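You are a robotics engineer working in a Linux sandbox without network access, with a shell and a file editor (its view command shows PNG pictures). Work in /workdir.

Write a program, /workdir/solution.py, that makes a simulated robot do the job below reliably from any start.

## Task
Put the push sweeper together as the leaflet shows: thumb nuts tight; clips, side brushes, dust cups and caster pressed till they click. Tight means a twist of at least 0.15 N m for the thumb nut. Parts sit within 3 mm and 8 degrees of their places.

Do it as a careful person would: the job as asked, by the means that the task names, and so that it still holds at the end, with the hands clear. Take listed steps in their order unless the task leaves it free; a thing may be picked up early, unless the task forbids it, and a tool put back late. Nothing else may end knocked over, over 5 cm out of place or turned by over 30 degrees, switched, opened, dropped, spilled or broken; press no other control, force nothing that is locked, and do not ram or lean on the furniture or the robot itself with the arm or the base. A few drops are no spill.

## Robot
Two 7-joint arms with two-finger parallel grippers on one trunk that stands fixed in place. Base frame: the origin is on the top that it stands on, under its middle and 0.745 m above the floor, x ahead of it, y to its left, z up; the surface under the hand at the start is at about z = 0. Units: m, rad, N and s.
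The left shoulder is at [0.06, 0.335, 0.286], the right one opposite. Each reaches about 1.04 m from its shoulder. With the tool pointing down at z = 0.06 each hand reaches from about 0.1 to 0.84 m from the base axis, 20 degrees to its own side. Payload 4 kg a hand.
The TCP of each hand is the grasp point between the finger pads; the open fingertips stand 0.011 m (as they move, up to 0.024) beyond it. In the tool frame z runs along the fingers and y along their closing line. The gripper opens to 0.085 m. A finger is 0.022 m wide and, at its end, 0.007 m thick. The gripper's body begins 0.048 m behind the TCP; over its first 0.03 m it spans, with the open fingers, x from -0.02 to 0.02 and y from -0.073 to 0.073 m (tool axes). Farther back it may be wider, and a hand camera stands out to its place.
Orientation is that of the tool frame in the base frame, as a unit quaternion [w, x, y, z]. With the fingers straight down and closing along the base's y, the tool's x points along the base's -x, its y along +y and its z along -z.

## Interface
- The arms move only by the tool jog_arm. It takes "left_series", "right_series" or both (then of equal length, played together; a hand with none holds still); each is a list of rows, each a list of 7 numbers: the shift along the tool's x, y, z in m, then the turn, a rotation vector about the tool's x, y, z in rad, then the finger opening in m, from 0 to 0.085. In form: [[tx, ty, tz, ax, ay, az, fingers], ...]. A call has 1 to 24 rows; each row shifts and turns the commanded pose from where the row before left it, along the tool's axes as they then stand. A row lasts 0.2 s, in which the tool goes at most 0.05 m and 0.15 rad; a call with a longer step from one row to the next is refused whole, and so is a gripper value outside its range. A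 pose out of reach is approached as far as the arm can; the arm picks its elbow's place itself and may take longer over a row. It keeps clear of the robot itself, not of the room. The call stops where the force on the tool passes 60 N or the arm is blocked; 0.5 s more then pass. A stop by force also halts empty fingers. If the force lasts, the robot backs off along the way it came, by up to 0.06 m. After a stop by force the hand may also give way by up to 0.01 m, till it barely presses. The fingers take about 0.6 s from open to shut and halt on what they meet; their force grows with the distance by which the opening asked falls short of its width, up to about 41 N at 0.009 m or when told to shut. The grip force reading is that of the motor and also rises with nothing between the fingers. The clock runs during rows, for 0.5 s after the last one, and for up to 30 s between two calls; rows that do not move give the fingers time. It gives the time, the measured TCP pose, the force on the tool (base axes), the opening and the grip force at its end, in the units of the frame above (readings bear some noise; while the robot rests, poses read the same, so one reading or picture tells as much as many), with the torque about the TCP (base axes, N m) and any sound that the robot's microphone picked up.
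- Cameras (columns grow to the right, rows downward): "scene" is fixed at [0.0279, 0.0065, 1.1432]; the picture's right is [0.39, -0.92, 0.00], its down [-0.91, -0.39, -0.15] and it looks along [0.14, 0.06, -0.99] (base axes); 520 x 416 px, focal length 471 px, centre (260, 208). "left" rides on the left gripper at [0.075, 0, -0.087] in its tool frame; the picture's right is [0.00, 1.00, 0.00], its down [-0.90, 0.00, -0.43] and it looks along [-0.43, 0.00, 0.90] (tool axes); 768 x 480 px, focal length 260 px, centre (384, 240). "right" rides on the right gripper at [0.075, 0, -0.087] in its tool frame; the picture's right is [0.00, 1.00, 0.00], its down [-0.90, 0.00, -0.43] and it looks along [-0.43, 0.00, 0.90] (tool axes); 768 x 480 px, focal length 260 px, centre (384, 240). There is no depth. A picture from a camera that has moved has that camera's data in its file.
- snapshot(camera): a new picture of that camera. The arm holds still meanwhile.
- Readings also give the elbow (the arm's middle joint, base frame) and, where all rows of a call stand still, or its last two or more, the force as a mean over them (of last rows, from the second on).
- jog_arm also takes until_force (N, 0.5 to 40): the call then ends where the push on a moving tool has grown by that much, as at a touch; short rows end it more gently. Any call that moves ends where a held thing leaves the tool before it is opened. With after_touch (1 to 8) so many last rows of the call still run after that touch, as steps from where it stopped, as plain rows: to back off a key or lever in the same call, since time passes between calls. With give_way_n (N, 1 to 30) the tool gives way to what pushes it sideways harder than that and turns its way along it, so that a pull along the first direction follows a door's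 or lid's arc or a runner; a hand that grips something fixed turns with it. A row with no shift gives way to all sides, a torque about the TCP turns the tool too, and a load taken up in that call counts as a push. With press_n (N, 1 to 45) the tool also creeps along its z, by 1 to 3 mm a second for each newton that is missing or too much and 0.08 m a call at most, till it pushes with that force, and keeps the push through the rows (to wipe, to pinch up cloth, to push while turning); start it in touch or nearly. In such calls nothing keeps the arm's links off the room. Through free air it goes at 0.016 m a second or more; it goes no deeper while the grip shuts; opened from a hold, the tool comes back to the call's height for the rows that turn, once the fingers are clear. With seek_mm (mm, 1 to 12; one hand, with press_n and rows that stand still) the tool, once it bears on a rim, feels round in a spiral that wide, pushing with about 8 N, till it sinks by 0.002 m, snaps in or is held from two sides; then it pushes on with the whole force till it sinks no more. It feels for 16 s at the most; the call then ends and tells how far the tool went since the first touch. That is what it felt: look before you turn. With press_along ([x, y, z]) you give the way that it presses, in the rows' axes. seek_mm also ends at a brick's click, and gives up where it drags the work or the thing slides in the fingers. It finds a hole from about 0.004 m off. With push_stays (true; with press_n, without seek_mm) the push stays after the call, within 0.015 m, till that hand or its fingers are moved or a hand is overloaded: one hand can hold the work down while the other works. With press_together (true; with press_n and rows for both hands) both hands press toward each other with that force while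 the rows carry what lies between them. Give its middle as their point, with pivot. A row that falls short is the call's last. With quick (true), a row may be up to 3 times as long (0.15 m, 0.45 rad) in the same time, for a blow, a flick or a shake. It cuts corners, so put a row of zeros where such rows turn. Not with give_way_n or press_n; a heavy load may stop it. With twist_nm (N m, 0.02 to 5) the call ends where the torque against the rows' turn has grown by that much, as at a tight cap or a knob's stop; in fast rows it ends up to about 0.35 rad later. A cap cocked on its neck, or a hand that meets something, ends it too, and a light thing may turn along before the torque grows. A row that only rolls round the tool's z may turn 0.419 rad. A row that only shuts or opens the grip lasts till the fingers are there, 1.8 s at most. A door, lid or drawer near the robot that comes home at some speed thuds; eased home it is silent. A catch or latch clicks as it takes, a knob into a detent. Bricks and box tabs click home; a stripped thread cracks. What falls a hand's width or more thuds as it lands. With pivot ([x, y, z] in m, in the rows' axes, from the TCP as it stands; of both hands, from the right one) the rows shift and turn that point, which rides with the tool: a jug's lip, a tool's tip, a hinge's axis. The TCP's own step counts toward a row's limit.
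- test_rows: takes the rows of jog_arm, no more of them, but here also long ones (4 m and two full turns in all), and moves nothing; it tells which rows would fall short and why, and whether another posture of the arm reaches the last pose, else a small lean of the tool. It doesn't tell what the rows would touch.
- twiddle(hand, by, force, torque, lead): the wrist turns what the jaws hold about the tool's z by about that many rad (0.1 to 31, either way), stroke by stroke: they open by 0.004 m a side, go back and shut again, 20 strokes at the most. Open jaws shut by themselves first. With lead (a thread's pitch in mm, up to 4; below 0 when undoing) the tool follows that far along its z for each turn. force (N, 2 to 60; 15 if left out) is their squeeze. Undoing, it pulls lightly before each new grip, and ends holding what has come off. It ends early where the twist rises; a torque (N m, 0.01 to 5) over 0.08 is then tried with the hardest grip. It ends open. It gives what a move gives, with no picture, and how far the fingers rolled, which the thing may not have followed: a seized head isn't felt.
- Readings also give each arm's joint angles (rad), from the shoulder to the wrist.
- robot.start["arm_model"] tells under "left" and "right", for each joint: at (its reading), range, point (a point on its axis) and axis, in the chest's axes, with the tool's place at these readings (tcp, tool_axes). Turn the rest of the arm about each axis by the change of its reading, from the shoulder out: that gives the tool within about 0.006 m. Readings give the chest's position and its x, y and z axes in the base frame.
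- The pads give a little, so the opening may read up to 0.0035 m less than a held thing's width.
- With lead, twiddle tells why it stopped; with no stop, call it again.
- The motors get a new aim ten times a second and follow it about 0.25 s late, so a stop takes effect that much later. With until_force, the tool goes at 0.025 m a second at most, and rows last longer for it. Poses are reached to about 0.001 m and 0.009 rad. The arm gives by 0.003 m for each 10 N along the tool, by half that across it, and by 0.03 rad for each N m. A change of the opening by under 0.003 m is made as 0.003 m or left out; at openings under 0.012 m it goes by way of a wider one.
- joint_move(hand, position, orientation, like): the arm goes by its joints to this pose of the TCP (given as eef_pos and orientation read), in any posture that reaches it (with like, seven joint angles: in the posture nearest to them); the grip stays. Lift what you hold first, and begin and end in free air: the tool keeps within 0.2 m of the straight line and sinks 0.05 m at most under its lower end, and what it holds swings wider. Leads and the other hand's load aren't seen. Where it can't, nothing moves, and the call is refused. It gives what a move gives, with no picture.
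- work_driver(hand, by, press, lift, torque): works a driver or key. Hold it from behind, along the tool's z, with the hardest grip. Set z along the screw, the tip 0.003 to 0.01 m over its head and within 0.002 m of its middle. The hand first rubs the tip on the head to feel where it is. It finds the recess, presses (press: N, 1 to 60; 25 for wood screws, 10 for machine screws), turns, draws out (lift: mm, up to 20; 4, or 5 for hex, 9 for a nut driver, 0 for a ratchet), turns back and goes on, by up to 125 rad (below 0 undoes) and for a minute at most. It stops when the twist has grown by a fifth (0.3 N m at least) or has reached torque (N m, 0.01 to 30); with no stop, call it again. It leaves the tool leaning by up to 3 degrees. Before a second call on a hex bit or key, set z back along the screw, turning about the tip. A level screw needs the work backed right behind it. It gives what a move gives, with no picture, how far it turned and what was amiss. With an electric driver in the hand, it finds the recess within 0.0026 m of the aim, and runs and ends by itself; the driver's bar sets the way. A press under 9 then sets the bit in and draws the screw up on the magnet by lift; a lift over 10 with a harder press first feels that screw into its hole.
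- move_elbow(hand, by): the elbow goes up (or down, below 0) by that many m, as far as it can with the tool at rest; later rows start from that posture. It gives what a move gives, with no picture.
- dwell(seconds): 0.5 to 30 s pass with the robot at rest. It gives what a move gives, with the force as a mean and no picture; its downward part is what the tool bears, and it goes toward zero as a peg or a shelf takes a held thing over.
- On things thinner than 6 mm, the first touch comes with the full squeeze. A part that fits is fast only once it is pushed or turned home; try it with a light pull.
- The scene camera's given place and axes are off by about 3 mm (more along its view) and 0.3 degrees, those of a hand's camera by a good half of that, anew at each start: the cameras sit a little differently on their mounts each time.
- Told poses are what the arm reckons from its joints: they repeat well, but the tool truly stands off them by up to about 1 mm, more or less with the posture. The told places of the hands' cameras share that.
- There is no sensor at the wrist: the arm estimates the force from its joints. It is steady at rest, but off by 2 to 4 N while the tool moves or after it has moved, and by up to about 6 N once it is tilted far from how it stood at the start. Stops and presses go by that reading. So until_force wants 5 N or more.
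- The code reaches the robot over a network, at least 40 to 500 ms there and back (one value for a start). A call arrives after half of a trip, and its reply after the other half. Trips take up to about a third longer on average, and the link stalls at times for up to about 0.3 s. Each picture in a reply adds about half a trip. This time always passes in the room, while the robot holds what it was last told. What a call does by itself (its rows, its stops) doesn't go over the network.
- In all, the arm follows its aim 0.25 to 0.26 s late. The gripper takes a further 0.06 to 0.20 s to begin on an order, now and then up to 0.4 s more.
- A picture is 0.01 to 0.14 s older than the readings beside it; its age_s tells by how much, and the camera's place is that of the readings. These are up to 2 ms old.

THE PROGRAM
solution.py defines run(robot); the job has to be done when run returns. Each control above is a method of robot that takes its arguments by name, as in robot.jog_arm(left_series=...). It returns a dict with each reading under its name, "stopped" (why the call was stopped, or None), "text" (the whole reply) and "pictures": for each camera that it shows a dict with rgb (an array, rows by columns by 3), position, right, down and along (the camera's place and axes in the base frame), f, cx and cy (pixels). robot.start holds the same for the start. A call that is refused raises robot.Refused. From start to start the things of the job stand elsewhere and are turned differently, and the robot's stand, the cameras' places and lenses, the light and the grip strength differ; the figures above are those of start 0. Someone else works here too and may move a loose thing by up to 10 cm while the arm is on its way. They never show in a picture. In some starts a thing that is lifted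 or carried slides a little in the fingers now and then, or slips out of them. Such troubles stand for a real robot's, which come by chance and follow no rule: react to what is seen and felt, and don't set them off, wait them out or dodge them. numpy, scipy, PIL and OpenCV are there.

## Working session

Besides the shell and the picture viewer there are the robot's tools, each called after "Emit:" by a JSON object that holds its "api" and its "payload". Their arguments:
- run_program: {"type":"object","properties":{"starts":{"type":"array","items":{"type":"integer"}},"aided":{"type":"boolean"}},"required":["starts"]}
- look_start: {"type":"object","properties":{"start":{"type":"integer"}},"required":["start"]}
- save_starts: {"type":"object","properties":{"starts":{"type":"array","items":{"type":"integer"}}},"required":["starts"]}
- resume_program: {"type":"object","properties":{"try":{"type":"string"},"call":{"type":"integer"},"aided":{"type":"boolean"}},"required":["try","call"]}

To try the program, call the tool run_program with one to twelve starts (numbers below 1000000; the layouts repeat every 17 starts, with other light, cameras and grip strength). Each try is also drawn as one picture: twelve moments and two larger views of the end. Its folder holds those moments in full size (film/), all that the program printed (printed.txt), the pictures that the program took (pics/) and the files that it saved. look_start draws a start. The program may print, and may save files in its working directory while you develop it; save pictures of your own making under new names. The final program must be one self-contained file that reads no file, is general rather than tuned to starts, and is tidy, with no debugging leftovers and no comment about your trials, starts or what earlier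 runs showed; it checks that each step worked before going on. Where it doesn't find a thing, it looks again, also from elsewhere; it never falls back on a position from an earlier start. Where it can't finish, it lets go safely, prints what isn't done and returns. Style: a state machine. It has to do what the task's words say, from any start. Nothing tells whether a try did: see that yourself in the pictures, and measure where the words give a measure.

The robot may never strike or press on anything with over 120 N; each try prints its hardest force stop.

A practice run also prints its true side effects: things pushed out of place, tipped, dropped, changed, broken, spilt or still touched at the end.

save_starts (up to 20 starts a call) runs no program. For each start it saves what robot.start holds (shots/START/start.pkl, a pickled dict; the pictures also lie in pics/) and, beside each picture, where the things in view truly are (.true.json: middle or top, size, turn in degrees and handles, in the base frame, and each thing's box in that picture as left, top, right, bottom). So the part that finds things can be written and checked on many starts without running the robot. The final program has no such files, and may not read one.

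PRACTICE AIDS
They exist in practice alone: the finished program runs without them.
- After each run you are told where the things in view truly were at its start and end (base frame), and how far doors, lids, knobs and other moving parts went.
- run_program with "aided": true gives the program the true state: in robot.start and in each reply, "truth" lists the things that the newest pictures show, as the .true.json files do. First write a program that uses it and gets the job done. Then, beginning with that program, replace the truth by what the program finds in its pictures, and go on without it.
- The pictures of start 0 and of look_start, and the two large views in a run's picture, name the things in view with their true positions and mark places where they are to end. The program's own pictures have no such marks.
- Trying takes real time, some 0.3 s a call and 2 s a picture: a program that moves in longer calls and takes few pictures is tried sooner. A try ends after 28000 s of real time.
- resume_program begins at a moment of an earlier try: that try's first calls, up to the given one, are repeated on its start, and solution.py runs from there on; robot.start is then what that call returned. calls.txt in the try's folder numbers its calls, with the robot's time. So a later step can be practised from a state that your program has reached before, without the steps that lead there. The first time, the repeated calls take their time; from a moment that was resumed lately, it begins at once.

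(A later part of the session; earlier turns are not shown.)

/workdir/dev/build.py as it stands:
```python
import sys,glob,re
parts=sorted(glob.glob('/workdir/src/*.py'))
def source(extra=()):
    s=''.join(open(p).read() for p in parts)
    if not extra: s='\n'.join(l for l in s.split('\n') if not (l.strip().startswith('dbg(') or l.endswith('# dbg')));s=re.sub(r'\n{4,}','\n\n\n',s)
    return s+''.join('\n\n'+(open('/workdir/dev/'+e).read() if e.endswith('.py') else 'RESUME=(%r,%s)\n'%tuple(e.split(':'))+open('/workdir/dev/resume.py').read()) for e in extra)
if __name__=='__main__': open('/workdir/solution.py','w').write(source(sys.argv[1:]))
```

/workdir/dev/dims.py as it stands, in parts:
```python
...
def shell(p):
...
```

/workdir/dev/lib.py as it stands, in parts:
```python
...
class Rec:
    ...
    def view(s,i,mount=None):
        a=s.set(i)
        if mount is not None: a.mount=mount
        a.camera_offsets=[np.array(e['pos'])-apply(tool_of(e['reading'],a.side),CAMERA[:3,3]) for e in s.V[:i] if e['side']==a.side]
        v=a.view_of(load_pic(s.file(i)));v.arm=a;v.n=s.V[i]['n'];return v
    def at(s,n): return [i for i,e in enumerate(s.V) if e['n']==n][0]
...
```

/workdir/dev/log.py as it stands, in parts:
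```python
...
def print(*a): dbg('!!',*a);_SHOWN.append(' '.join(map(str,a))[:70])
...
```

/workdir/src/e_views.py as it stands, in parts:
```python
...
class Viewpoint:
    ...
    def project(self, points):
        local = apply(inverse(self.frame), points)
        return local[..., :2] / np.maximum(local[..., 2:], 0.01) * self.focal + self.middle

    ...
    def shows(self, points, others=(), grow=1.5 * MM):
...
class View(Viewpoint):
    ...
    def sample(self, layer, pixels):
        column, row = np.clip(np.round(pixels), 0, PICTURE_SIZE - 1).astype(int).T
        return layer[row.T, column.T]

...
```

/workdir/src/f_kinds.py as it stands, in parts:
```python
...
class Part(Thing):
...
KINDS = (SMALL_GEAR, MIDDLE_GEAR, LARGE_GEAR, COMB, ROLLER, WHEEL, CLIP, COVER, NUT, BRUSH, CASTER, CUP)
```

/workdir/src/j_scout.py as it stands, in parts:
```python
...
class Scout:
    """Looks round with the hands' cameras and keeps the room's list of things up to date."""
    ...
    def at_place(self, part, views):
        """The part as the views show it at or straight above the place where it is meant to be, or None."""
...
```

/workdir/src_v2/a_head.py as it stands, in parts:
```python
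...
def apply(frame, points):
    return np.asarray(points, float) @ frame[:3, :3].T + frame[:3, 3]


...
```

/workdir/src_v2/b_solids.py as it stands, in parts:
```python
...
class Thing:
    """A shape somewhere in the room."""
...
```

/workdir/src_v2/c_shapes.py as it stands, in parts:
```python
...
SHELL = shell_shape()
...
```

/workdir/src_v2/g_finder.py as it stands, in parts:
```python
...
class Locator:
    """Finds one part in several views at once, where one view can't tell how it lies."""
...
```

```bash
cd /workdir/dev && cat t57.py | head -30; cat > t66.py <<'E'
from lib import *
import re,collections
K={k.name:k for k in KINDS};P=collections.defaultdict(list);N=collections.defaultdict(list)
def share(v,part,others):
    L=Locator(part.kind,[v],[]);fl=apply(part.frame,L.flesh);fl=fl[v.shows(fl,others)]
    return np.mean(v.sample(L.paints[0],v.project(fl))>0) if len(fl)>15 else np.nan
for d in sorted(sum((glob.glob('/workdir/runs/'+g) for g in sys.argv[1:]),[])):
    r=Rec(d.split('/')[-1]);last=None
    for i,e in enumerate(r.V[:-1]):
        a=[p for p in e['parts'] if p[2]];b=[p for p in r.V[i+1]['parts'] if p[2]]
        if len(b)==len(a)+1:
            k=K[b[-1][0]];v=r.view(i);room=r.room;room.shell=Thing(SHELL,r.V[i+1]['shell'])
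            part=Part(k.shape,room.shell.frame@b[-1][1],k);others=[room.shell]+room.fitted
            P[k.name].append((round(share(v,part,others),2),d[-7:]+':'+str(e['n'])))
            if last is not None:
                v0,sh=last;part=part.at(sh@b[-1][1]);room.shell=Thing(SHELL,sh);others=[room.shell]+room.fitted
                s=share(v0,part,others)
                if s==s:
                    sc=Scout(room,[]);import lib;lib.dbg=lambda*a:0;f=sc.at_place(part,[v0])
                    N[k.name].append((round(s,2),f and round(f.score,2)))
            last=v,r.V[i+1]['shell']
for k in K:
    p=sorted(x for x in P[k] if x[0]==x[0]);print(k,len(p),'present',[(float(a),b) for a,b in p[:3]],np.median([a for a,_ in p]),'\n    absent',len(N[k]),[(float(a),b and float(b)) for a,b in sorted(N[k],key=lambda x:-x[0])[:4]],'edge-passing',[(float(a),float(b)) for a,b in N[k] if b][:8],sum(1 for a,b in N[k] if b))
E
time python t66.py '026_start8*' '026_start9[2-47]' '024_*'
```

```text
from lib import *
import os
def placed_views(kind,runs='02[13]_*'):
  f=f'/tmp/pv_{kind.name}.pkl'
  if not os.path.exists(f):
    C=[]
    for d in sorted(glob.glob('/workdir/runs/'+runs)):
      r=Rec(d.split('/')[-1]);L=open(d+'/log.txt').read().split('\n');place=None
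      for l in L:
        m=re.match(r'\[(\d+)\] PLAN %s \w+ \S+ \[([^\]]*)\]'%kind.name,l)
        if m: place=kind.places[0] if float(m[2].split()[1])>=0 else kind.places[-1]
        m=re.match(r'\[(\d+)\] +placed %s (\d)'%kind.name,l)
        if m:
            i=r.at(int(m[1]))
            for j in range(i-int(m[2])+1,i+1):
                r.set(min(j+1,len(r.V)-1));shell=r.room.shell
                v=r.view(j);v.arm=None;v.tint=v.bright=None
                C.append((v,shell.frame@place,[shell]))
    pickle.dump(C,open(f,'wb'))
  return pickle.load(open(f,'rb'))
def score(C,sh,free=leeway((.5,.5,3),(2,2,5))):
    A=[];Z=[]
    for v,f,o in C:
        t=Thing(sh,f);ol=Outline(v,t,o[-1:]);g=settle([ol],t,free,reaches=(3,2,2));A.append(ol.agreement(g));Z.append((g[2,3]-f[2,3])/MM)
    return float(round(np.mean(A),3)),float(round(np.mean(Z),2)),float(round(np.std(Z),2))
def climb(C,model,p,steps,n=3):
  F=leeway((.5,.5,.2),(1,1,2));best=score(C,model(*p),F)[0];print(p,best,score(C,model(*p)))
  for it in range(n):
    for k,d in enumerate(steps):
      for s in(1,-1):
small gear 42 present [(0.36, 'start59:82'), (0.39, 'start93:84'), (0.44, 'start79:78')] 0.885 
    absent 21 [(0.09, None), (0.08, None), (0.07, None), (0.06, None)] edge-passing [] 0
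middle gear 42 present [(0.94, 'start70:172'), (0.94, 'start87:185'), (0.96, 'start60:160')] 0.99 
    absent 41 [(0.0, None), (0.0, None), (0.0, None), (0.0, None)] edge-passing [] 0
large gear 42 present [(0.72, 'start83:190'), (0.83, 'start68:197'), (0.86, 'start66:235')] 0.96 
    absent 24 [(0.03, None), (0.03, None), (0.03, None), (0.0, None)] edge-passing [] 0
comb 21 present [(0.95, 'start60:262'), (0.95, 'start66:265'), (0.97, 'start65:332')] 0.99 
    absent 21 [(0.0, None), (0.0, None), (0.0, None), (0.0, None)] edge-passing [] 0
roller 21 present [(0.96, 'start60:289'), (0.96, 'start65:360'), (0.96, 'start73:484')] 0.98 
    absent 21 [(0.0, None), (0.0, None), (0.0, None), (0.0, None)] edge-passing [] 0
wheel 42 present [(0.91, 'start64:342'), (0.95, 'start87:589'), (0.96, 'start59:378')] 1.0 
    absent 42 [(0.39, None), (0.34, None), (0.28, None), (0.24, None)] edge-passing [] 0
clip 42 present [(0.86, 'start93:485'), (0.92, 'start91:434'), (0.92, 'start97:437')] 0.975 
    absent 24 [(0.0, None), (0.0, 0.42), (0.0, None), (0.0, None)] edge-passing [(0.0, 0.42), (0.0, 0.42), (0.0, 0.45), (0.0, 0.51)] 4
cover 21 present [(0.0, 'start87:716'), (0.71, 'start89:493'), (0.73, 'start97:523')] 0.91 
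    absent 21 [(0.06, None), (0.06, None), (0.03, None), (0.0, None)] edge-passing [(0.0, 0.41), (0.0, 0.41), (0.0, 0.4)] 3
thumb nut 42 present [(0.91, 'start59:794'), (0.91, 'start92:1037'), (0.94, 'start68:1029')] 1.0 
    absent 42 [(0.14, None), (0.08, None), (0.06, None), (0.06, None)] edge-passing [] 0
side brush 42 present [(0.96, 'start87:1297'), (0.98, 'start71:1159'), (0.99, 'start79:1222')] 1.0 
    absent 31 [(0.0, None), (0.0, None), (0.0, None), (0.0, None)] edge-passing [] 0
caster 21 present [(0.47, 'start92:1170'), (0.49, 'start85:1157'), (0.51, 'start70:1141')] 0.68 
    absent 14 [(0.68, None), (0.39, None), (0.34, None), (0.29, 0.46)] edge-passing [(0.29, 0.46)] 1
dust cup 21 present [(0.88, 'start73:1405'), (0.92, 'start65:1236'), (0.95, 'start89:1181')] 0.96 
    absent 21 [(0.18, 0.48), (0.12, None), (0.06, None), (0.05, None)] edge-passing [(0.0, 0.43), (0.18, 0.48)] 2
real	0m42.417s
user	1m9.939s
sys	0m0.675s
```

```bash
cd /workdir && cut -c1-200 runs/026_start90/log.txt | grep -v '^\[[0-9]*\] [A-Z_]* [0-9.]*$' | awk '/PLAN small/{f=1} f' | head -64
```

```text
[51] PLAN small gear right 0.38 [ 0.006 -0.09   0.011] [ 0.36 -0.2   0.01] w 14.0 lean 0 0
[54]   notice ['clip0.89', 'roller0.74', 'thumb n0.84', 'small g0.79']
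[54]   seen 0.79 True [ 0.79 -0.35 -0.  ] [0.  0.  0.5]
[56]   close 0.79 [-0.03  0.    0.04] [-0. -0. -1.]
[65]   width 13.6 missed [-0.16 -0.1  -0.73] [ 0.1  0.  -0.3] [ 0.3  0.7 -0.3]
[68]   load 0.83 0.83 [-0.   0.1  0.9] 0.5 13.6 
[68]   seat [ 0.5  -0.17 -0.27] [0.  0.1 0.1]
[70]   load 0.82 0.83 [-0.   0.1  1. ] 0.5 13.6 
[70]   seat [-0.16  0.19 -0.18] [-0.  -0.1 -0. ]
[76]   insert 0 gap 0.1 [-0.6 -0.1] [0.4 2.  0.1]
[80]   placed small gear 1 [0.81 0.81] [0.12 0.05 0.14] [ 0.1  0.3 -0.5]
[80] PLAN small gear left 6.13 staged [0.072 0.445 0.01 ] w 14.0 lean 45 35
[83]   felt 139 0.3 1.8 0.0027
[84]   felt 153 0.5 4.1 0.0026
[85]   felt 171 0.4 2.5 0.0026
[86]   felt 193 0.6 1.7 0.0026
[89]   notice ['small g0.74']
[89]   seen 0.74 True [-0.13 -0.17  0.  ] [-0.   0.  -1.1]
[91]   close 0.79 [-0.2   0.01  0.07] [-0.   0.  -0.2]
[100]   width 13.6 missed [-0.2   0.06  0.25] [-0.1  0.2 -0. ] [-1.3  2.  -0.6]
[107]   load 0.75 0.76 [0.  0.3 0.3] 0.2 13.2 
[107]   missed thumb nut [-0.103  0.     0.012] 0.02
[107]   notice ['dust cu0.61^', 'wheel0.43^', 'caster0.40^']
[113]     heard: thud
[116]   missed small gear [-0.218  0.111  0.012] 0.25
[116]   notice ['wheel0.43^']
[119]   notice ['dust cu0.88^', 'dust cu0.65^', 'dust cu0.65^', 'wheel0.49', 'wheel0.43']
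[123]   notice ['side br0.91', 'large g0.87', 'clip0.84', 'comb0.69', 'cover0.86', 'thumb n0.95', 'caster0.79^']
[133]   located small gear 0.09 [-0.289  0.035  0.06 ] up [0.361 0.555 0.749] askew
[133]   missed thumb nut [-0.061  0.024  0.012] 0.07
[133]   missed caster [-0.155  0.287  0.011] 0.0
[133]   missed wheel [-0.329 -0.078  0.026] 0.03
[133]   notice ['dust cu0.47^']
[133]   missed dust cup [-0.154 -0.122  0.017] 0.07
[133]   notice ['dust cu0.67^', 'dust cu0.60^', 'dust cu0.49^']
[133]   missed dust cup [-0.39  -0.078  0.017] 0.38
[133]   missed wheel [-0.43  -0.022  0.026] 0.14
[133]   missed dust cup [-0.373 -0.019  0.043] 0.09
[133]   missed dust cup [-0.425  0.126  0.043] 0.48
[133]   missed dust cup [-0.495  0.195  0.043] 0.25
[133]   missed dust cup [-0.294  0.151  0.043] 0.27
[133]   missed dust cup [-0.088  0.306  0.02 ] 0.09
[133]   notice ['wheel0.56']
[133]   missed wheel [-0.31   0.29   0.014] 0.03
[133]   missed dust cup [-0.339  0.098  0.017] 0.2
[133]   notice ['dust cu0.59^', 'wheel0.45', 'dust cu0.44^', 'dust cu0.42^']
[137]   notice ['side br0.94', 'clip0.90', 'comb0.89', 'middle 0.86', 'large g0.82', 'dust cu0.90', 'thumb n0.94', 'caster0.77^']
[139]   notice ['comb0.81']
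[145]   notice ['wheel0.73', 'dust cu0.53^', 'thumb n0.48^', 'dust cu0.46^', 'dust cu0.44^']
[155]   located small gear 0.26 [0.326 0.038 0.013] up [ 0.215 -0.221  0.951] askew
[155]   notice ['clip0.90', 'middle 0.84', 'side br0.84', 'large g0.80', 'roller0.74', 'cover0.88', 'dust cu0.84', 'thumb n0.95', 'thumb n0.68']
[155]   notice ['clip0.85', 'middle 0.79', 'cover0.87', 'caster0.44']
[155]   notice ['side br0.84', 'middle 0.81', 'dust cu0.93', 'caster0.79^', 'cover0.55', 'thumb n0.54^', 'wheel0.46^']
[155]   missed wheel [0.071 0.003 0.014] 0.06
[155]   notice ['clip0.90', 'side br0.80', 'large g0.78', 'dust cu0.93', 'dust cu0.90']
[157]   notice ['clip0.92', 'middle 0.82', 'dust cu0.96', 'thumb n0.94', 'caster0.73^', 'wheel0.42^', 'wheel0.41^']
[161]   missed dust cup [-0.098 -0.141  0.017] 0.04
[161]   missed caster [-0.068 -0.077  0.011] 0.33
[161]   missed wheel [-0.068 -0.201  0.014] 0.02
[161]   notice ['clip0.96', 'middle 0.79', 'middle 0.76', 'dust cu0.86', 'dust cu0.85', 'thumb n0.87', 'dust cu0.53^']
[166]   notice ['clip0.91', 'middle 0.79', 'comb0.78', 'large g0.73', 'dust cu0.89', 'dust cu0.69^', 'thumb n0.95', 'thumb n0.47', 'caster0.45', 'caster0.40^']
[169]   missed caster [ 0.414 -0.233  0.013] 0.04
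[169]   notice ['clip0.95', 'side br0.92', 'middle 0.83', 'roller0.81', 'large g0.78', 'wheel0.69', 'wheel0.68', 'thumb n0.90', 'caster0.41^']
[171]   notice ['clip0.91', 'middle 0.83', 'side br0.80', 'wheel0.57', 'wheel0.47', 'thumb n0.46^', 'dust cu0.40^']
```

View /workdir/runs/026_start90/film.png

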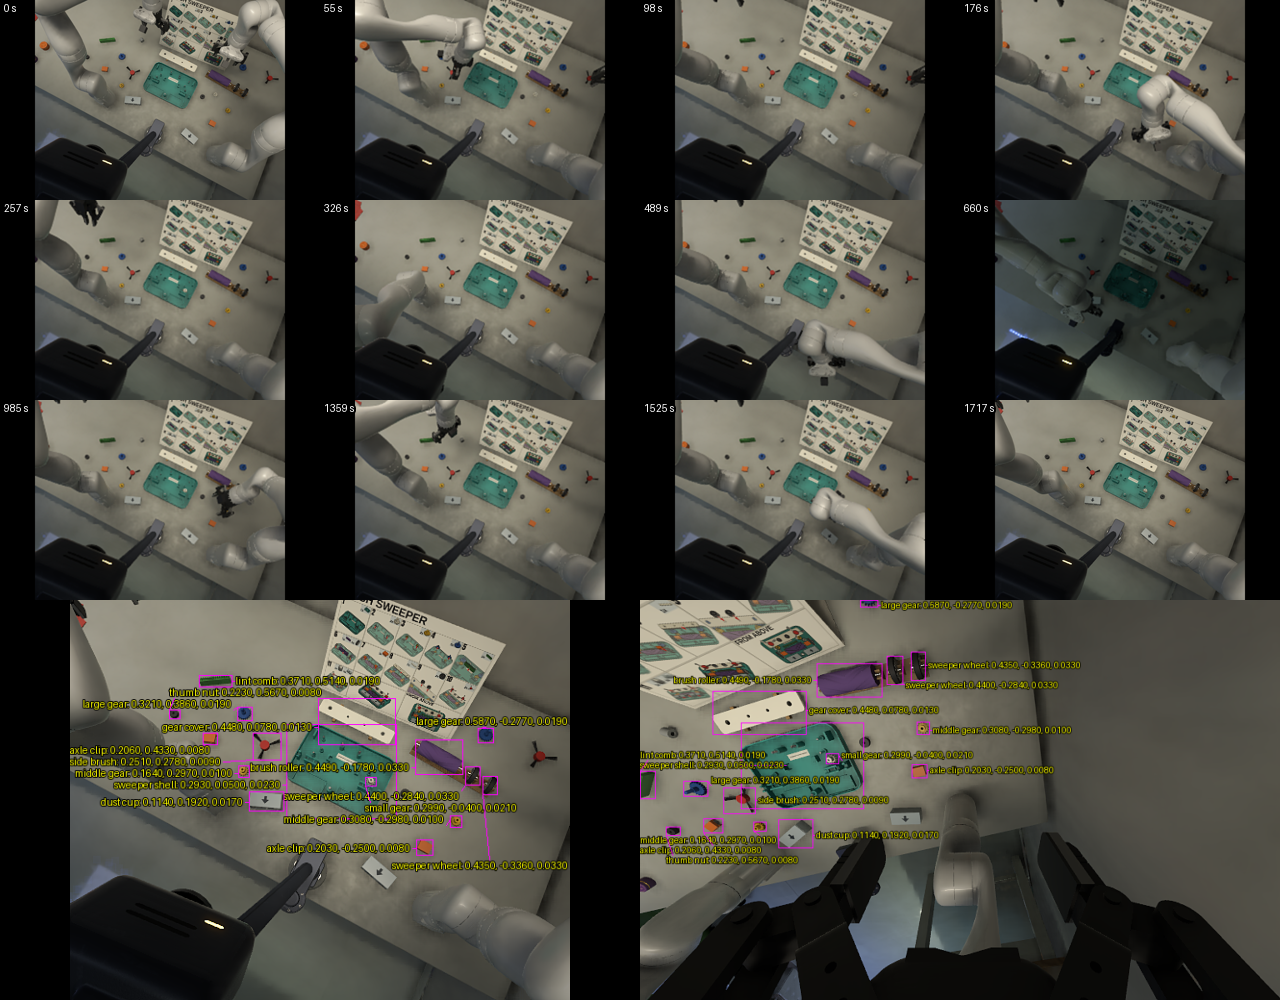

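```bash
cd /workdir; ls; wc -l src/*
```

```text
dev
pics
runs
shots
solution.py
src
src_v1
src_v2
start0
v
    91 src/a_head.py
   163 src/b_solids.py
    97 src/c_shapes.py
   124 src/d_robot.py
   339 src/e_views.py
   219 src/f_kinds.py
   293 src/g_finder.py
   416 src/h_motion.py
   209 src/i_plan.py
   255 src/j_scout.py
   573 src/k_job.py
  2779 total
```

```bash
cd /workdir; cat src/a_head.py src/f_kinds.py
```

```text
"""Assembles the push sweeper, step by step as its leaflet shows."""
import itertools
import math
import re
from contextlib import suppress
from dataclasses import dataclass, field, replace
from enum import Enum, auto
from functools import lru_cache, partial

import cv2
import numpy as np
from scipy.sparse.csgraph import dijkstra
from scipy.spatial import ConvexHull
from scipy.spatial.transform import Rotation

MM = 0.001
DEG = math.pi / 180
EX, EY, EZ = np.eye(3)
DOWN = np.diag([-1.0, 1.0, -1.0])


# ---------------------------------------------------------------- rigid motions

def turn(vector):
    """The rotation matrix of a rotation vector."""
    return cv2.Rodrigues(np.asarray(vector, float))[0]


def turn_of(matrix):
    """The rotation vector of a rotation matrix or of a frame."""
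    return Rotation.from_matrix(matrix[:3, :3]).as_rotvec()


def pose(place=(0, 0, 0), axes=np.eye(3)):
    result = np.eye(4)
    result[:3, :3], result[:3, 3] = axes, place
    return result


def spun(vector):
    return pose(axes=turn(vector))


def flat_pose(x, y, yaw, z=0.0):
    return pose((x, y, z), turn(EZ * yaw))


def inverse(frame):
    return pose(-frame[:3, :3].T @ frame[:3, 3], frame[:3, :3].T)


def apply(frame, points):
    return np.asarray(points, float) @ frame[:3, :3].T + frame[:3, 3]


def shifted(frame, by):
    return pose(frame[:3, 3] + by, frame[:3, :3])


def nudged(frame, step, about):
    """The frame shifted by step[:3] and turned by step[3:] about a point."""
    spin = turn(step[3:])
    return pose(about + spin @ (frame[:3, 3] - about) + step[:3], spin @ frame[:3, :3])


def yaw_of(frame):
    return math.atan2(frame[1, 0], frame[0, 0])


def wrap(angle, period=math.tau):
    return (angle + period / 2) % period - period / 2


def norm(vector):
    return np.sqrt(np.einsum("...i,...i", vector, vector))


def unit(vector):
    return vector / (norm(vector)[..., None] + 1e-12)


def angle_between(a, b):
    return math.acos(np.clip(unit(a) @ unit(b), -1, 1))


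def aligning(a, b):
    """The least rotation that takes the direction a to the direction b."""
    axis = np.cross(a, b)
    if norm(axis) < 1e-9:
        axis = np.cross(a, EX if abs(unit(a)[0]) < 0.9 else EY)
    return turn(unit(axis) * angle_between(a, b))


# ---------------------------------------------------------------- the kinds of part

def both_sides(x, y, z):
    return [pose(np.array([x, side * y, z]) * MM) for side in (1, -1)]


def in_the_middle(x, z):
    return [pose(np.array([x, 0, z]) * MM)]


def spins_about(axis, degrees):
    return np.array([spun(axis * angle * DEG) for angle in degrees])


ROUND = spins_about(EZ, range(0, 360, 15))
END_FOR_END = spins_about(EZ, (0, 180))
ONE_WAY = spins_about(EZ, (0,))
ROLLING = np.vstack([spins_about(EY, range(0, 360, 10)) @ spin for spin in END_FOR_END])
UPRIGHT, OVERTURNED, ON_SIDE, ON_END = -EZ, EZ, EX, EY
GEAR_DOWNS = ([EX + 0.55 * EZ], [OVERTURNED])
TILTS = (0, 10, -10, 20, -20, 30, -30, 45, -45)


@dataclass
class Grasps:
    """Frames of the tool in a part's frame, and the part's width between the pads in each."""
    frames: np.ndarray
    widths: np.ndarray

    def __add__(self, other):
        return Grasps(np.vstack([self.frames, other.frames]), np.r_[self.widths, other.widths])

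    def __getitem__(self, rows):
        return Grasps(self.frames[rows], self.widths[rows])


def from_above(width, level, tilts=TILTS, spots=(0,), yaws=(90,)):
    """Grasps in which the pads reach down to a level (mm) and close along y, turned by a yaw."""
    frames = []
    for yaw, spot, tilt in itertools.product(yaws, spots, np.multiply(tilts, DEG)):
        aside = np.clip(15 * math.sin(tilt), -10, 10)
        touch = pose(np.array([spot, 0, level + abs(math.sin(tilt)) * (11 - abs(aside))]) * MM, turn(EY * tilt) @ DOWN)
        frames.append(spun(EZ * yaw * DEG) @ touch @ pose((aside * MM, 0, -tip_reach(width * MM))))
    return Grasps(np.array(frames), np.full(len(frames), width * MM))


def from_all_round(width, axes, points):
    """Grasps that close along one of the axes, with the ends of the pads on one of the points (mm)."""
    frames = [pose(np.multiply(point, MM), aligning(EY, axis)) @ spin
              @ pose((aside * MM, 0, depth * MM - tip_reach(width * MM)))
              for axis, point, spin in itertools.product(axes, points, spins_about(EY, range(0, 360, 15)))
              for aside, depth in itertools.product((-7, -3.5, 0, 3.5, 7), (3.5, 7))]
    return Grasps(np.array(frames), np.full(len(frames), width * MM))


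@dataclass(eq=False)
class Kind:
    """How a part looks, how it is held, and where and how it goes into the shell."""
    name: str
    shape: Shape
    places: list                # its frames in the finished shell
    entry: float                # how far above its place it first meets the shell
    tint: tuple                 # log of red and of blue over green
    shade: tuple                # the range of the log of its brightness over the table's
    period: float               # the turn about its z after which it looks the same
    spins: np.ndarray           # the turns of it that make no difference to its place
    downs: tuple                # the other sides on which it can rest: one trip away from upright, and two
    grasps: Grasps              # to fit it with
    pinches: Grasps             # to take it up with, however it lies
    rights_itself: int = 0      # from how many degrees it falls back upright
    clicks: bool = False
    threaded: bool = False
    meshes: bool = False        # its teeth may come to stand on those of its neighbour
    perch: float = None         # the height of its frame on the stand that it comes on
    stand: Shape = None
    painted: slice = field(default_factory=lambda: slice(None))     # the solids that have its colour
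    doubt: float = None         # the score that other things reach as such a part
    nearly_in: float = None     # the height over its place below which nothing can have caught it
    rests: list = field(init=False)     # its frames when it lies on the table
    trips: list = field(init=False)     # how many it takes to set it upright from each of them

    def __post_init__(self):
        self.doubt = self.doubt or (0.4 if self.is_grey else 0.3)
        self.nearly_in = self.nearly_in or self.entry / 2
        facets = ConvexHull(self.shape.corners).equations
        self.rests, self.trips = [], []
        for trips, downs in enumerate([[UPRIGHT], *self.downs]):
            for down in downs:
                *normal, offset = facets[np.argmax(facets[:, :3] @ unit(down))]
                self.rests.append(pose((0, 0, -offset), aligning(np.array(normal), -EZ)))
                self.trips.append(trips)

    @property
    def likenesses(self):
        """The turns about its z after which it looks the same."""
        return spins_about(EZ, np.arange(0, 359, self.period / DEG or 1))

    @property
    def headroom(self):
        """How far above its place it may stand, to count as seated or be driven home from there."""
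        return self.entry + 2 * MM if self.threaded else 6.5 * MM if self.clicks else 2.7 * MM

    @property
    def is_grey(self):
        return norm(np.array(self.tint)) < 0.2

    @property
    def is_dark(self):
        return self.shade[1] < 0


@dataclass(eq=False)
class Part(Thing):
    kind: Kind
    fitted: bool = False
    score: float = 0.0          # in the view that gave its frame
    seen_from: float = math.inf
    evidence: float = 0.0       # gathered over all the views of it
    eyes: tuple = ()            # the places from which it has been seen
    studied: bool = False       # its frame comes from several views at once
    askew: bool = False         # it lies on other things, not in one of its rests

    @property
    def is_sure(self):
        return self.studied or self.evidence >= 0.38

    @property
    def trust(self):
        return (self.score - 0.3) / math.sqrt(max(self.seen_from, 0.3))

    @property
    def lean(self):
        return math.acos(min((self.frame @ self.kind.spins)[:, 2, 2].max(), 1))

    @property
    def is_upright(self):
        return self.lean < (15 if self.askew else 8) * DEG

    def overlaps(self, other):
        return min(self.distance(other.centre[None])[0], other.distance(self.centre[None])[0]) < 3 * MM or (
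            norm(self.centre - other.centre) < 0.015)

    def offset_from(self, frame):
        """The shift of its middle from that in another frame, and the least turn that makes a difference."""
        turns = np.sum((self.frame @ self.kind.spins)[:, :3, :3] * frame[:3, :3], (1, 2))
        return norm(self.centre - apply(frame, self.shape.centre)), math.acos(min((turns.max() - 1) / 2, 1))

    def height_over(self, place):
        """How far it stands above a place, or None if it is aside or aslant."""
        shift, twist = self.centre - apply(place, self.shape.centre), self.offset_from(place)[1]
        axis = 1 if self.kind.spins is ROLLING else 2
        lean = math.acos(min(abs(self.frame[:3, axis] @ place[:3, axis]), 1))
        return shift[2] if norm(shift[:2]) < 2.7 * MM and lean < 7 * DEG and twist < 12 * DEG else None

    def move_to(self, frame):
        """Takes that one of the frame's likenesses which is nearest to its own."""
        frames = frame @ self.kind.likenesses
        self.frame = frames[np.sum(frames[:, :3, :3] * self.frame[:3, :3], (1, 2)).argmax()]

    @property
    def stand(self):
        """The stand on which it lies, if any."""
        if self.kind.perch and self.is_upright and not self.askew and abs(self.frame[2, 3] - self.kind.perch) < 2.5 * MM:
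            return Thing(self.kind.stand, flat_pose(*self.frame[:2, 3], math.atan2(-self.frame[0, 1], self.frame[1, 1])))
        return None


def gear_kind(name, teeth, radius, x, y, tint, shade, shaft=None):
    return Kind(name, gear_shape(teeth, radius, shaft), both_sides(x, y, 11), 16 * MM, tint, shade, math.tau / teeth,
                ROUND, GEAR_DOWNS[:1 if shaft else 2], from_above(14, 10),
                from_all_round(14, [EX], [(0, 0, 16)]) + from_all_round(2 * radius + 6, [EX], [(0, 0, 4)]),
                30, meshes=True)


SMALL_GEAR = gear_kind("small gear", 12, 9.8, 6, 90, (0.01, -0.02), (-0.45, 0.45))
MIDDLE_GEAR = gear_kind("middle gear", 14, 11.8, 28.4, 76, (0.19, -0.7), (-1, 0.3))
LARGE_GEAR = gear_kind("large gear", 20, 17.7, 61.1, 86.5, (-0.24, 0.43), (-1.2, 0.2), shaft=38)
COMB = Kind(
    "comb", comb_shape(), in_the_middle(15.75, 4.2), 16 * MM, (-0.35, -0.34), (-1.4, 0), 180 * DEG,
    END_FOR_END, ([ON_END], [ON_SIDE]), from_above(10, 6),
    from_all_round(10, [EX], [(0, y, 18) for y in (-34, 0, 34)]) + from_all_round(37, [EZ, -EZ], [(3, 0, 18.5)]))
ROLLER = Kind(
    "roller", roller_shape(), in_the_middle(-19, 31.1), 9 * MM, (0.23, 0.47), (-1, 0.2), 180 * DEG,
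    ROLLING, (), from_above(43, -5, TILTS[:7], (-30, 30)),
    from_above(43, -5, TILTS, (-45, -15, 15, 45)), perch=0.033, stand=cradle_shape(85, 63, 75))
WHEEL = Kind(
    "wheel", wheel_shape(), both_sides(-19, 112.25, 31.1), 32 * MM, (0, 0.06), (-2.8, -0.45), 180 * DEG,
    ROLLING, ([EY - 0.4 * EZ],), from_above(14, 9, (0,), yaws=(0,)),
    from_above(14, 9, (0,), yaws=(0,)) + from_all_round(52, [EX], [(0, 0, 0)]),
    perch=0.033, stand=cradle_shape(28, 8.5, 15.5))
CLIP = Kind(
    "clip", clip_shape(), both_sides(-19, 85.5, 29), 8.2 * MM, (0.52, -0.48), (-0.9, 0.4), 180 * DEG,
    END_FOR_END, ([ON_SIDE, ON_END], [OVERTURNED]), from_above(26.6, 5),
    from_all_round(26.6, [EX], [(0, 0, 10), (0, 10, 10), (0, -10, 10)]) + from_all_round(34, [EY], [(0, 0, 13.5)]),
    20, clicks=True, doubt=0.58)
COVER = Kind(
    "cover", cover_shape(), in_the_middle(61.1, 31.5), 17.5 * MM, (0.01, -0.01), (0.15, 0.9), 180 * DEG,
    END_FOR_END, (), from_above(46, -2) + from_above(46, 1.5, (0, 10, -10)),
    from_above(46, 1.5, TILTS[:7], (-30, 0, 30)), perch=0.01, stand=Shape([box(-32, 32, -70, 70, 0, 3)]), doubt=0.5)
NUT = Kind(
    "thumb nut", nut_shape(), both_sides(61.1, 27, 37.5), 8.2 * MM, (-0.02, 0.1), (-2.8, -0.3), 0,
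    ROUND, ([ON_SIDE], [OVERTURNED]), from_above(25.2, 3, (0,)), from_all_round(25.2, [EX], [(0, 0, 11)]), 20,
    threaded=True)
BRUSH = Kind(
    "side brush", brush_shape(), both_sides(61.1, 86.5, 39), 10 * MM, (0.83, -0.02), (-1.3, 0.2), 120 * DEG,
    ROUND, ([OVERTURNED],), from_above(27.8, 3, spots=(-7, 7)),
    from_all_round(27.8, [EX], [(0, 0, 4), (0, 0, 11)]), 90, clicks=True, painted=slice(1))
CASTER = Kind(
    "caster", caster_shape(), in_the_middle(-69, 30), 9 * MM, (0, 0.01), (-0.7, 0.15), 0,
    ROUND, ([ON_SIDE],), from_above(23, 3), from_all_round(23, [EX], [(0, 0, 14)]), 10, clicks=True)
CUP = Kind(
    "dust cup", cup_shape(), both_sides(-69.1, 64.45, 4.2), 16 * MM, (-0.05, 0.06), (-0.7, 0.5), 360 * DEG,
    ONE_WAY, ([ON_END, -ON_END], [OVERTURNED, ON_SIDE, -ON_SIDE]),
    from_above(40, 28.5, TILTS[:7], (-9, 9), (90, -90)),
    from_all_round(40, [EX, -EX], [(0, 0, 29), (0, 0, 5)]) + from_all_round(34, [EZ, -EZ], [(0, 0, 17)]),
    20, clicks=True, nearly_in=3.1 * MM)
KINDS = (SMALL_GEAR, MIDDLE_GEAR, LARGE_GEAR, COMB, ROLLER, WHEEL, CLIP, COVER, NUT, BRUSH, CASTER, CUP)
```

```bash
cd /workdir; cat src/j_scout.py
```

```text
# ---------------------------------------------------------------- keeping track of what is on the table

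SEEN_IN_PASSING = leeway((10, 10, 0.7), (0.25, 0.25, 10))
ELBOW_ROOM, LEAST_ROOM = 0.105, 0.06


class Scout:
    """Looks round with the hands' cameras and keeps the room's list of things up to date."""

    def __init__(self, room, arms):
        self.room, self.arms = room, arms
        self.cells = table_grid(0.03)[0]
        self.unseen = np.zeros(len(self.cells))
        self.surroundings = ELBOW_ROOM
        self.dismissed, self.has_lost_shell = [], False

    def stake_out(self, thing, radius):
        """A thing shows that there is table under it and room about it."""
        self.room.widen(thing.centre if isinstance(thing, Part) else thing.corners, radius)
        self.room.on_table = np.vstack([self.room.on_table, thing.corners[::7, :2]])

    # ---- what one view tells

    def track_shell(self, view, others=()):
        """Fits the shell to the view, as far as that shows it."""
        shell, hiding = self.room.shell, self.room.fitted + list(others)
        shell = shell.at(flat_pose(*shell.frame[:2, 3], yaw_of(shell.frame)))
        share = view.shows(apply(shell.frame, SHELL.points[::20]), others).mean()
        if share < 0.05:
            return

        def fitted_from(frame):
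            return fit_shell(view, frame, self.room.contents, SEEN_IN_PASSING, others)

        frame, agreement = fitted_from(shell.frame)
        if agreement < 0.55 and share > 0.15:
            fingers = apply(view.told @ inverse(CAMERA), np.zeros(3))
            moved, better = max((fitted_from(sweep(view, shell, np.arange(-15, 15.1, 1.5) * DEG, 19, hiding, about))
                                 for about in (shell.centre, fingers)), key=lambda result: result[1])
            frame, agreement = (moved, better) if better > agreement + 0.05 else (frame, agreement)
        dbg('  shell', round(share, 2), round(agreement, 2), off(frame, shell.frame)) if agreement < 0.55 or norm(frame - shell.frame)[:3].max() > 0.02 else 0
        if agreement > 0.42:
            self.room.shell = shell.at(frame)
        elif share > 0.15:
            self.has_lost_shell = True
            raise Setback("the shell doesn't show where it should be")

    def find_shell_again(self):
        """Looks for the shell from higher up, round about where it last was."""
        room, views = self.room, []
        probes = room.shell.centre + lattice((0.24, 0.24, 0), 0.04)

        def merit(viewpoint):
            novelty = min([norm(view.eye - viewpoint.eye) for view in views] + [0.2])
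            return viewpoint.shows(probes).mean() * novelty

        for _ in range(4):
            views.append(self.best_view(
                self.arms, lambda arm: arm.postures_about(room.shell.centre, 700, (0, 0.15), (0.2, 0.3), 0.3), merit))
            frame, agreement = find_shell(views, room.contents, room.fixtures())
            dbg('  found shell', round(agreement, 2), off(frame, room.shell.frame))
            if agreement > 0.45:
                room.shell, self.has_lost_shell, self.dismissed = Thing(SHELL, frame), False, []
                return self.stake_out(room.shell, LEAST_ROOM)
        raise Setback("the shell is not to be found")

    def notice(self, view, held=()):
        """Takes in all that a view shows; gives the score of each part that is in it."""
        room = self.room
        self.track_shell(view, held)
        finder = Finder(view, [Thing(SHELL_BULK, room.shell.frame), *held], room.wanted)
        scores = {}
        for sighting in filter(self.is_likely, finder.parts(room.loose)):
            part = self.take_in(sighting, view.eye)
            if part:
                scores[part] = sighting.score
        for part in room.loose:
            if part not in scores and finder.misses(part):
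                dbg('  missed', part.kind.name, part.centre, round(part.evidence, 2))
                room.parts.remove(part)
            elif part in scores and part.is_sure:
                self.stake_out(part, self.surroundings)
        self.unseen[self.covered_by(view)] *= 0.1
        dbg('  notice', [f'{p.kind.name[:7]}{s:.2f}' + '^' * (not p.is_upright) for p, s in scores.items()])
        return scores

    def is_likely(self, part):
        foot = part.centre[None] * (1, 1, 0) + EZ * MM
        things = self.room.fixtures() + [arm.chain.column() for arm in self.arms] + self.room.stands * (not part.kind.perch)
        return all(thing.distance(foot)[0] > 0 for thing in things)

    def take_in(self, new, eye):
        """Merges a sighting with what is known to lie there; gives the part that it stands for, if any."""
        rivals = [old for old in self.room.loose if old.overlaps(new)]
        part = max((old for old in rivals if old.kind is new.kind), key=lambda old: old.trust, default=new)
        if any(old is not part and (old.studied or old.trust + 0.3 * old.evidence > new.trust + 0.3 * part.evidence)
               for old in rivals):
            return None
        self.room.parts = [old for old in self.room.parts if old not in rivals] + [part]
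        if all(norm(eye - other) > 0.03 for other in part.eyes):
            part.evidence = min(part.evidence + max(new.score - new.kind.doubt, 0), 1)
            part.eyes += (eye,)
        shift, twist = part.offset_from(new.frame)
        is_near = new.seen_from < 0.3
        if part.studied and not (is_near and shift > 7 * MM and new.score > new.kind.doubt + 0.15):
            return part
        if twist > 25 * DEG and 0.7 * part.trust < new.trust < part.trust / 0.7:
            part.evidence = min(part.evidence, 0.3)
        if is_near or new.trust > part.trust:
            part.move_to(new.frame)
            part.score, part.seen_from, part.studied, part.askew = new.score, new.seen_from, False, False
        return part

    # ---- looking for things

    def covered_by(self, viewpoint):
        """The cells of the table that a camera sees well."""
        distances = norm(self.cells - viewpoint.eye)
        seen = (distances < 0.5) & (viewpoint.eye[2] > 0.6 * distances) & (self.unseen > 0)
        seen[seen] = viewpoint.shows(self.cells[seen], [Thing(SHELL_BULK, self.room.shell.frame)], 0.015)
        return seen

    def doubt(self, around, spread):
        """Marks the table about a point as wanting a look."""
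        cells, room = self.cells, self.room
        near = np.min([norm((cells - arm.chain.shoulder)[:, :2]) for arm in self.arms], 0) < 0.8
        free = np.all([thing.distance(cells + EZ * 0.01) > 0.01 for thing in room.fixtures() + room.clutter()], 0)
        before = apply(inverse(room.leaflet.frame), cells)[:, 0] < 0.2
        want = np.exp(-(norm((cells - around)[:, :2]) / spread) ** 2) * near * free * before
        self.unseen = np.maximum(self.unseen, want * (want > 0.1))

    def best_view(self, arms, draw, merit):
        """Takes a picture from the best of the postures that are drawn for these arms."""
        choices = []
        for arm in arms:
            postures, tools = draw(arm)
            free = arm.margin(postures, with_other=False) > 0 if len(postures) else []
            for posture, tool in zip(postures[free][:80], tools[free]):
                viewpoint = Viewpoint(tool @ CAMERA, arm.blockers(posture, tool, FULL_OPEN, with_other=False))
                effort = 0.4 * arm.parked + 0.03 * np.abs(posture - arm.posture).max()
                choices.append((merit(viewpoint) * (1 - effort), arm, tool))
        if not choices:
            raise Setback("there is no room to take a look")
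        _, arm, tool = max(choices, key=lambda choice: choice[0])
        arm.other.park([tool])
        arm.travel(tool)
        arm.open_wide()
        return arm.look()

    def look_round(self, arms=None):
        """Takes in the view that shows most of what has not been seen."""
        self.notice(self.best_view(
            arms or self.arms, lambda arm: arm.postures_about(arm.chain.shoulder, 1800, (0.15, 0.6), (0.2, 0.3), 0.5),
            lambda viewpoint: self.unseen @ self.covered_by(viewpoint)))

    def views_of(self, point, spread, count=3):
        """Near views of what lies about a point, from different sides."""
        probes, views = point + lattice((spread, spread, 0), spread / 2), []
        hiding = [thing for thing in self.room.obstacles() if thing.distance(point[None])[0] > 5 * MM]

        def merit(viewpoint):
            novelty = min([angle_between(view.eye - point, viewpoint.eye - point) for view in views] + [50 * DEG])
            steepness = min(unit(viewpoint.eye - point)[2], 0.85)
            shown = viewpoint.shows(probes, hiding, 6 * MM).mean()
            return (shown * steepness) ** 2 * (novelty + 0.1) / max(norm(viewpoint.eye - point), 0.19 + spread / 2)

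        for _ in range(count):
            views.append(self.best_view(
                self.arms, lambda arm: arm.postures_about(point, 700, (0, 0.22), (0.08, 0.18), 0.45), merit))
            self.track_shell(views[-1])
        return views

    def accept(self, part):
        """Enters a part that has been found in several views, unless it shows too poorly."""
        dbg('  located', part.kind.name, round(part.score, 2), part.centre, 'up', part.frame[2, :3], 'askew' * part.askew)
        if part.score < max(part.kind.doubt - 0.1, 0.3) or any(
                old.kind is part.kind and old.overlaps(part) for old in self.room.fitted):
            return False
        part.evidence = 0.5
        self.room.parts = [old for old in self.room.parts if old.fitted or old.studied or not old.overlaps(part)] + [part]
        self.stake_out(part, self.surroundings)
        return True

    def study(self, part):
        """Settles from several sides what a part is, and how it lies."""
        room, kind = self.room, part.kind
        part.evidence = min(part.evidence, 0.3)
        self.dismissed.append(part)
        views = self.views_of(part.centre, 0.7 * part.shape.radius)
        room.parts.remove(part)
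        others = [thing for thing in room.obstacles() if thing.distance(part.centre[None], 0.15)[0] < 0.15]
        alike = [k for k in room.wanted if k is kind or {k, kind} == {SMALL_GEAR, CASTER}]
        found = max((Locator(k, views, others).at_rest(part.centre) for k in alike), key=lambda p: p.score)
        if found.score < 0.65 and any(thing.distance(found.corners).min() < 8 * MM for thing in others):
            leaning = Locator(kind, views, others).askew(part.centre + lattice((0.025, 0.025, 0.02), 4 * MM))
            found = leaning if leaning.score > found.score + 0.08 else found
        if self.accept(found):
            self.dismissed.remove(part)
        else:
            for view in views:
                self.notice(view)

    def rummage(self, kind, point, spread):
        """Looks for a part that may have come to lie on other things or in the shell."""
        point = point * (1, 1, 0) + EZ * 0.03
        views = self.views_of(point, 0.7 * spread, 4)
        doubtful = [part for part in self.room.loose if not part.is_sure]
        others = [thing for thing in self.room.obstacles()
                  if thing not in doubtful and thing.distance(point[None], 0.3)[0] < 2 * spread]
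        found = Locator(kind, views, others).askew(point + lattice((spread, spread, 0.025), 5 * MM))
        if not self.accept(found):
            for view in views:
                self.notice(view)

    def at_place(self, part, views):
        """The part as the views show it at or straight above the place where it is meant to be, or None."""
        kind, hiding = part.kind, self.room.fitted + [self.room.shell]
        half = min(kind.entry, 10 * MM) / 2
        raised = part.at(shifted(part.frame, EZ * (half - MM)))
        outlines = [Outline(view, raised, hiding) for view in views]
        spans = np.r_[0, 0, half + MM, 0, 0, min(kind.period / 2, 0.3) * (kind.spins is ROUND)]
        frames = [settle(outlines, part.at(start), leeway((0.5, 0.5, 3), (2, 2, 5)), reaches=(3, 2, 2))
                  for start in [part.frame] + [outline.search(raised, spans) for outline in outlines]]
        agreements = [np.mean([outline.agreement(frame) for outline in outlines]) for frame in frames]
        best = np.argmax(np.add(agreements, 0.03 * (np.arange(len(frames)) == 0)))
        found = replace(part, frame=frames[best], score=agreements[best], evidence=0.5, studied=True)
        dbg('  placed', kind.name, len(views), np.round(agreements, 2), off(found.frame, part.frame))
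        return found if found.score > 0.4 and found.height_over(part.frame) is not None else None

    def calibrate(self, arm):
        """Finds how the camera sits on its hand, by looking at the shell from all sides."""
        room, views = self.room, []
        for height, heading in ((0.16, 0), (0.1, 90), (0.16, 180), (0.1, 270)):
            tools = np.array([room.shell.frame @ flat_pose(x, y, (heading + off) * DEG) @ pose((0.02, 0, height), DOWN)
                              for x, y in ((0, 0), (0, 0.07), (0, -0.07), (0.07, 0), (-0.07, 0))
                              for off in (0, -20, 20, -40, 40)])
            postures, slack = arm.chain.solve(tools)
            usable = (slack > 0.1) & (arm.margin(postures, with_other=False) > 0)
            if usable.any():
                arm.other.park([tools[usable.argmax()]])
                arm.travel(tools[usable.argmax()])
                views.append(arm.look())
        if len(views) < 2:
            raise Setback(f"the {arm.side} hand can't get over the shell")
        frame, mount = find_shell(views)[0], arm.mount
        for _ in range(2):
            mount, frame, agreement = calibrate(views, Thing(SHELL, frame), mount)
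        dbg('calibrated', arm.side, len(views), (mount[:3, 3] / MM).round(2), (turn_of(mount) / MM).round(1), round(agreement, 2))
        room.shell = Thing(SHELL, frame)
        if agreement < 0.35:
            raise Setback(f"the {arm.side} camera's views of the shell don't agree")
        arm.mount, arm.calibrated = mount, True
        return views
```

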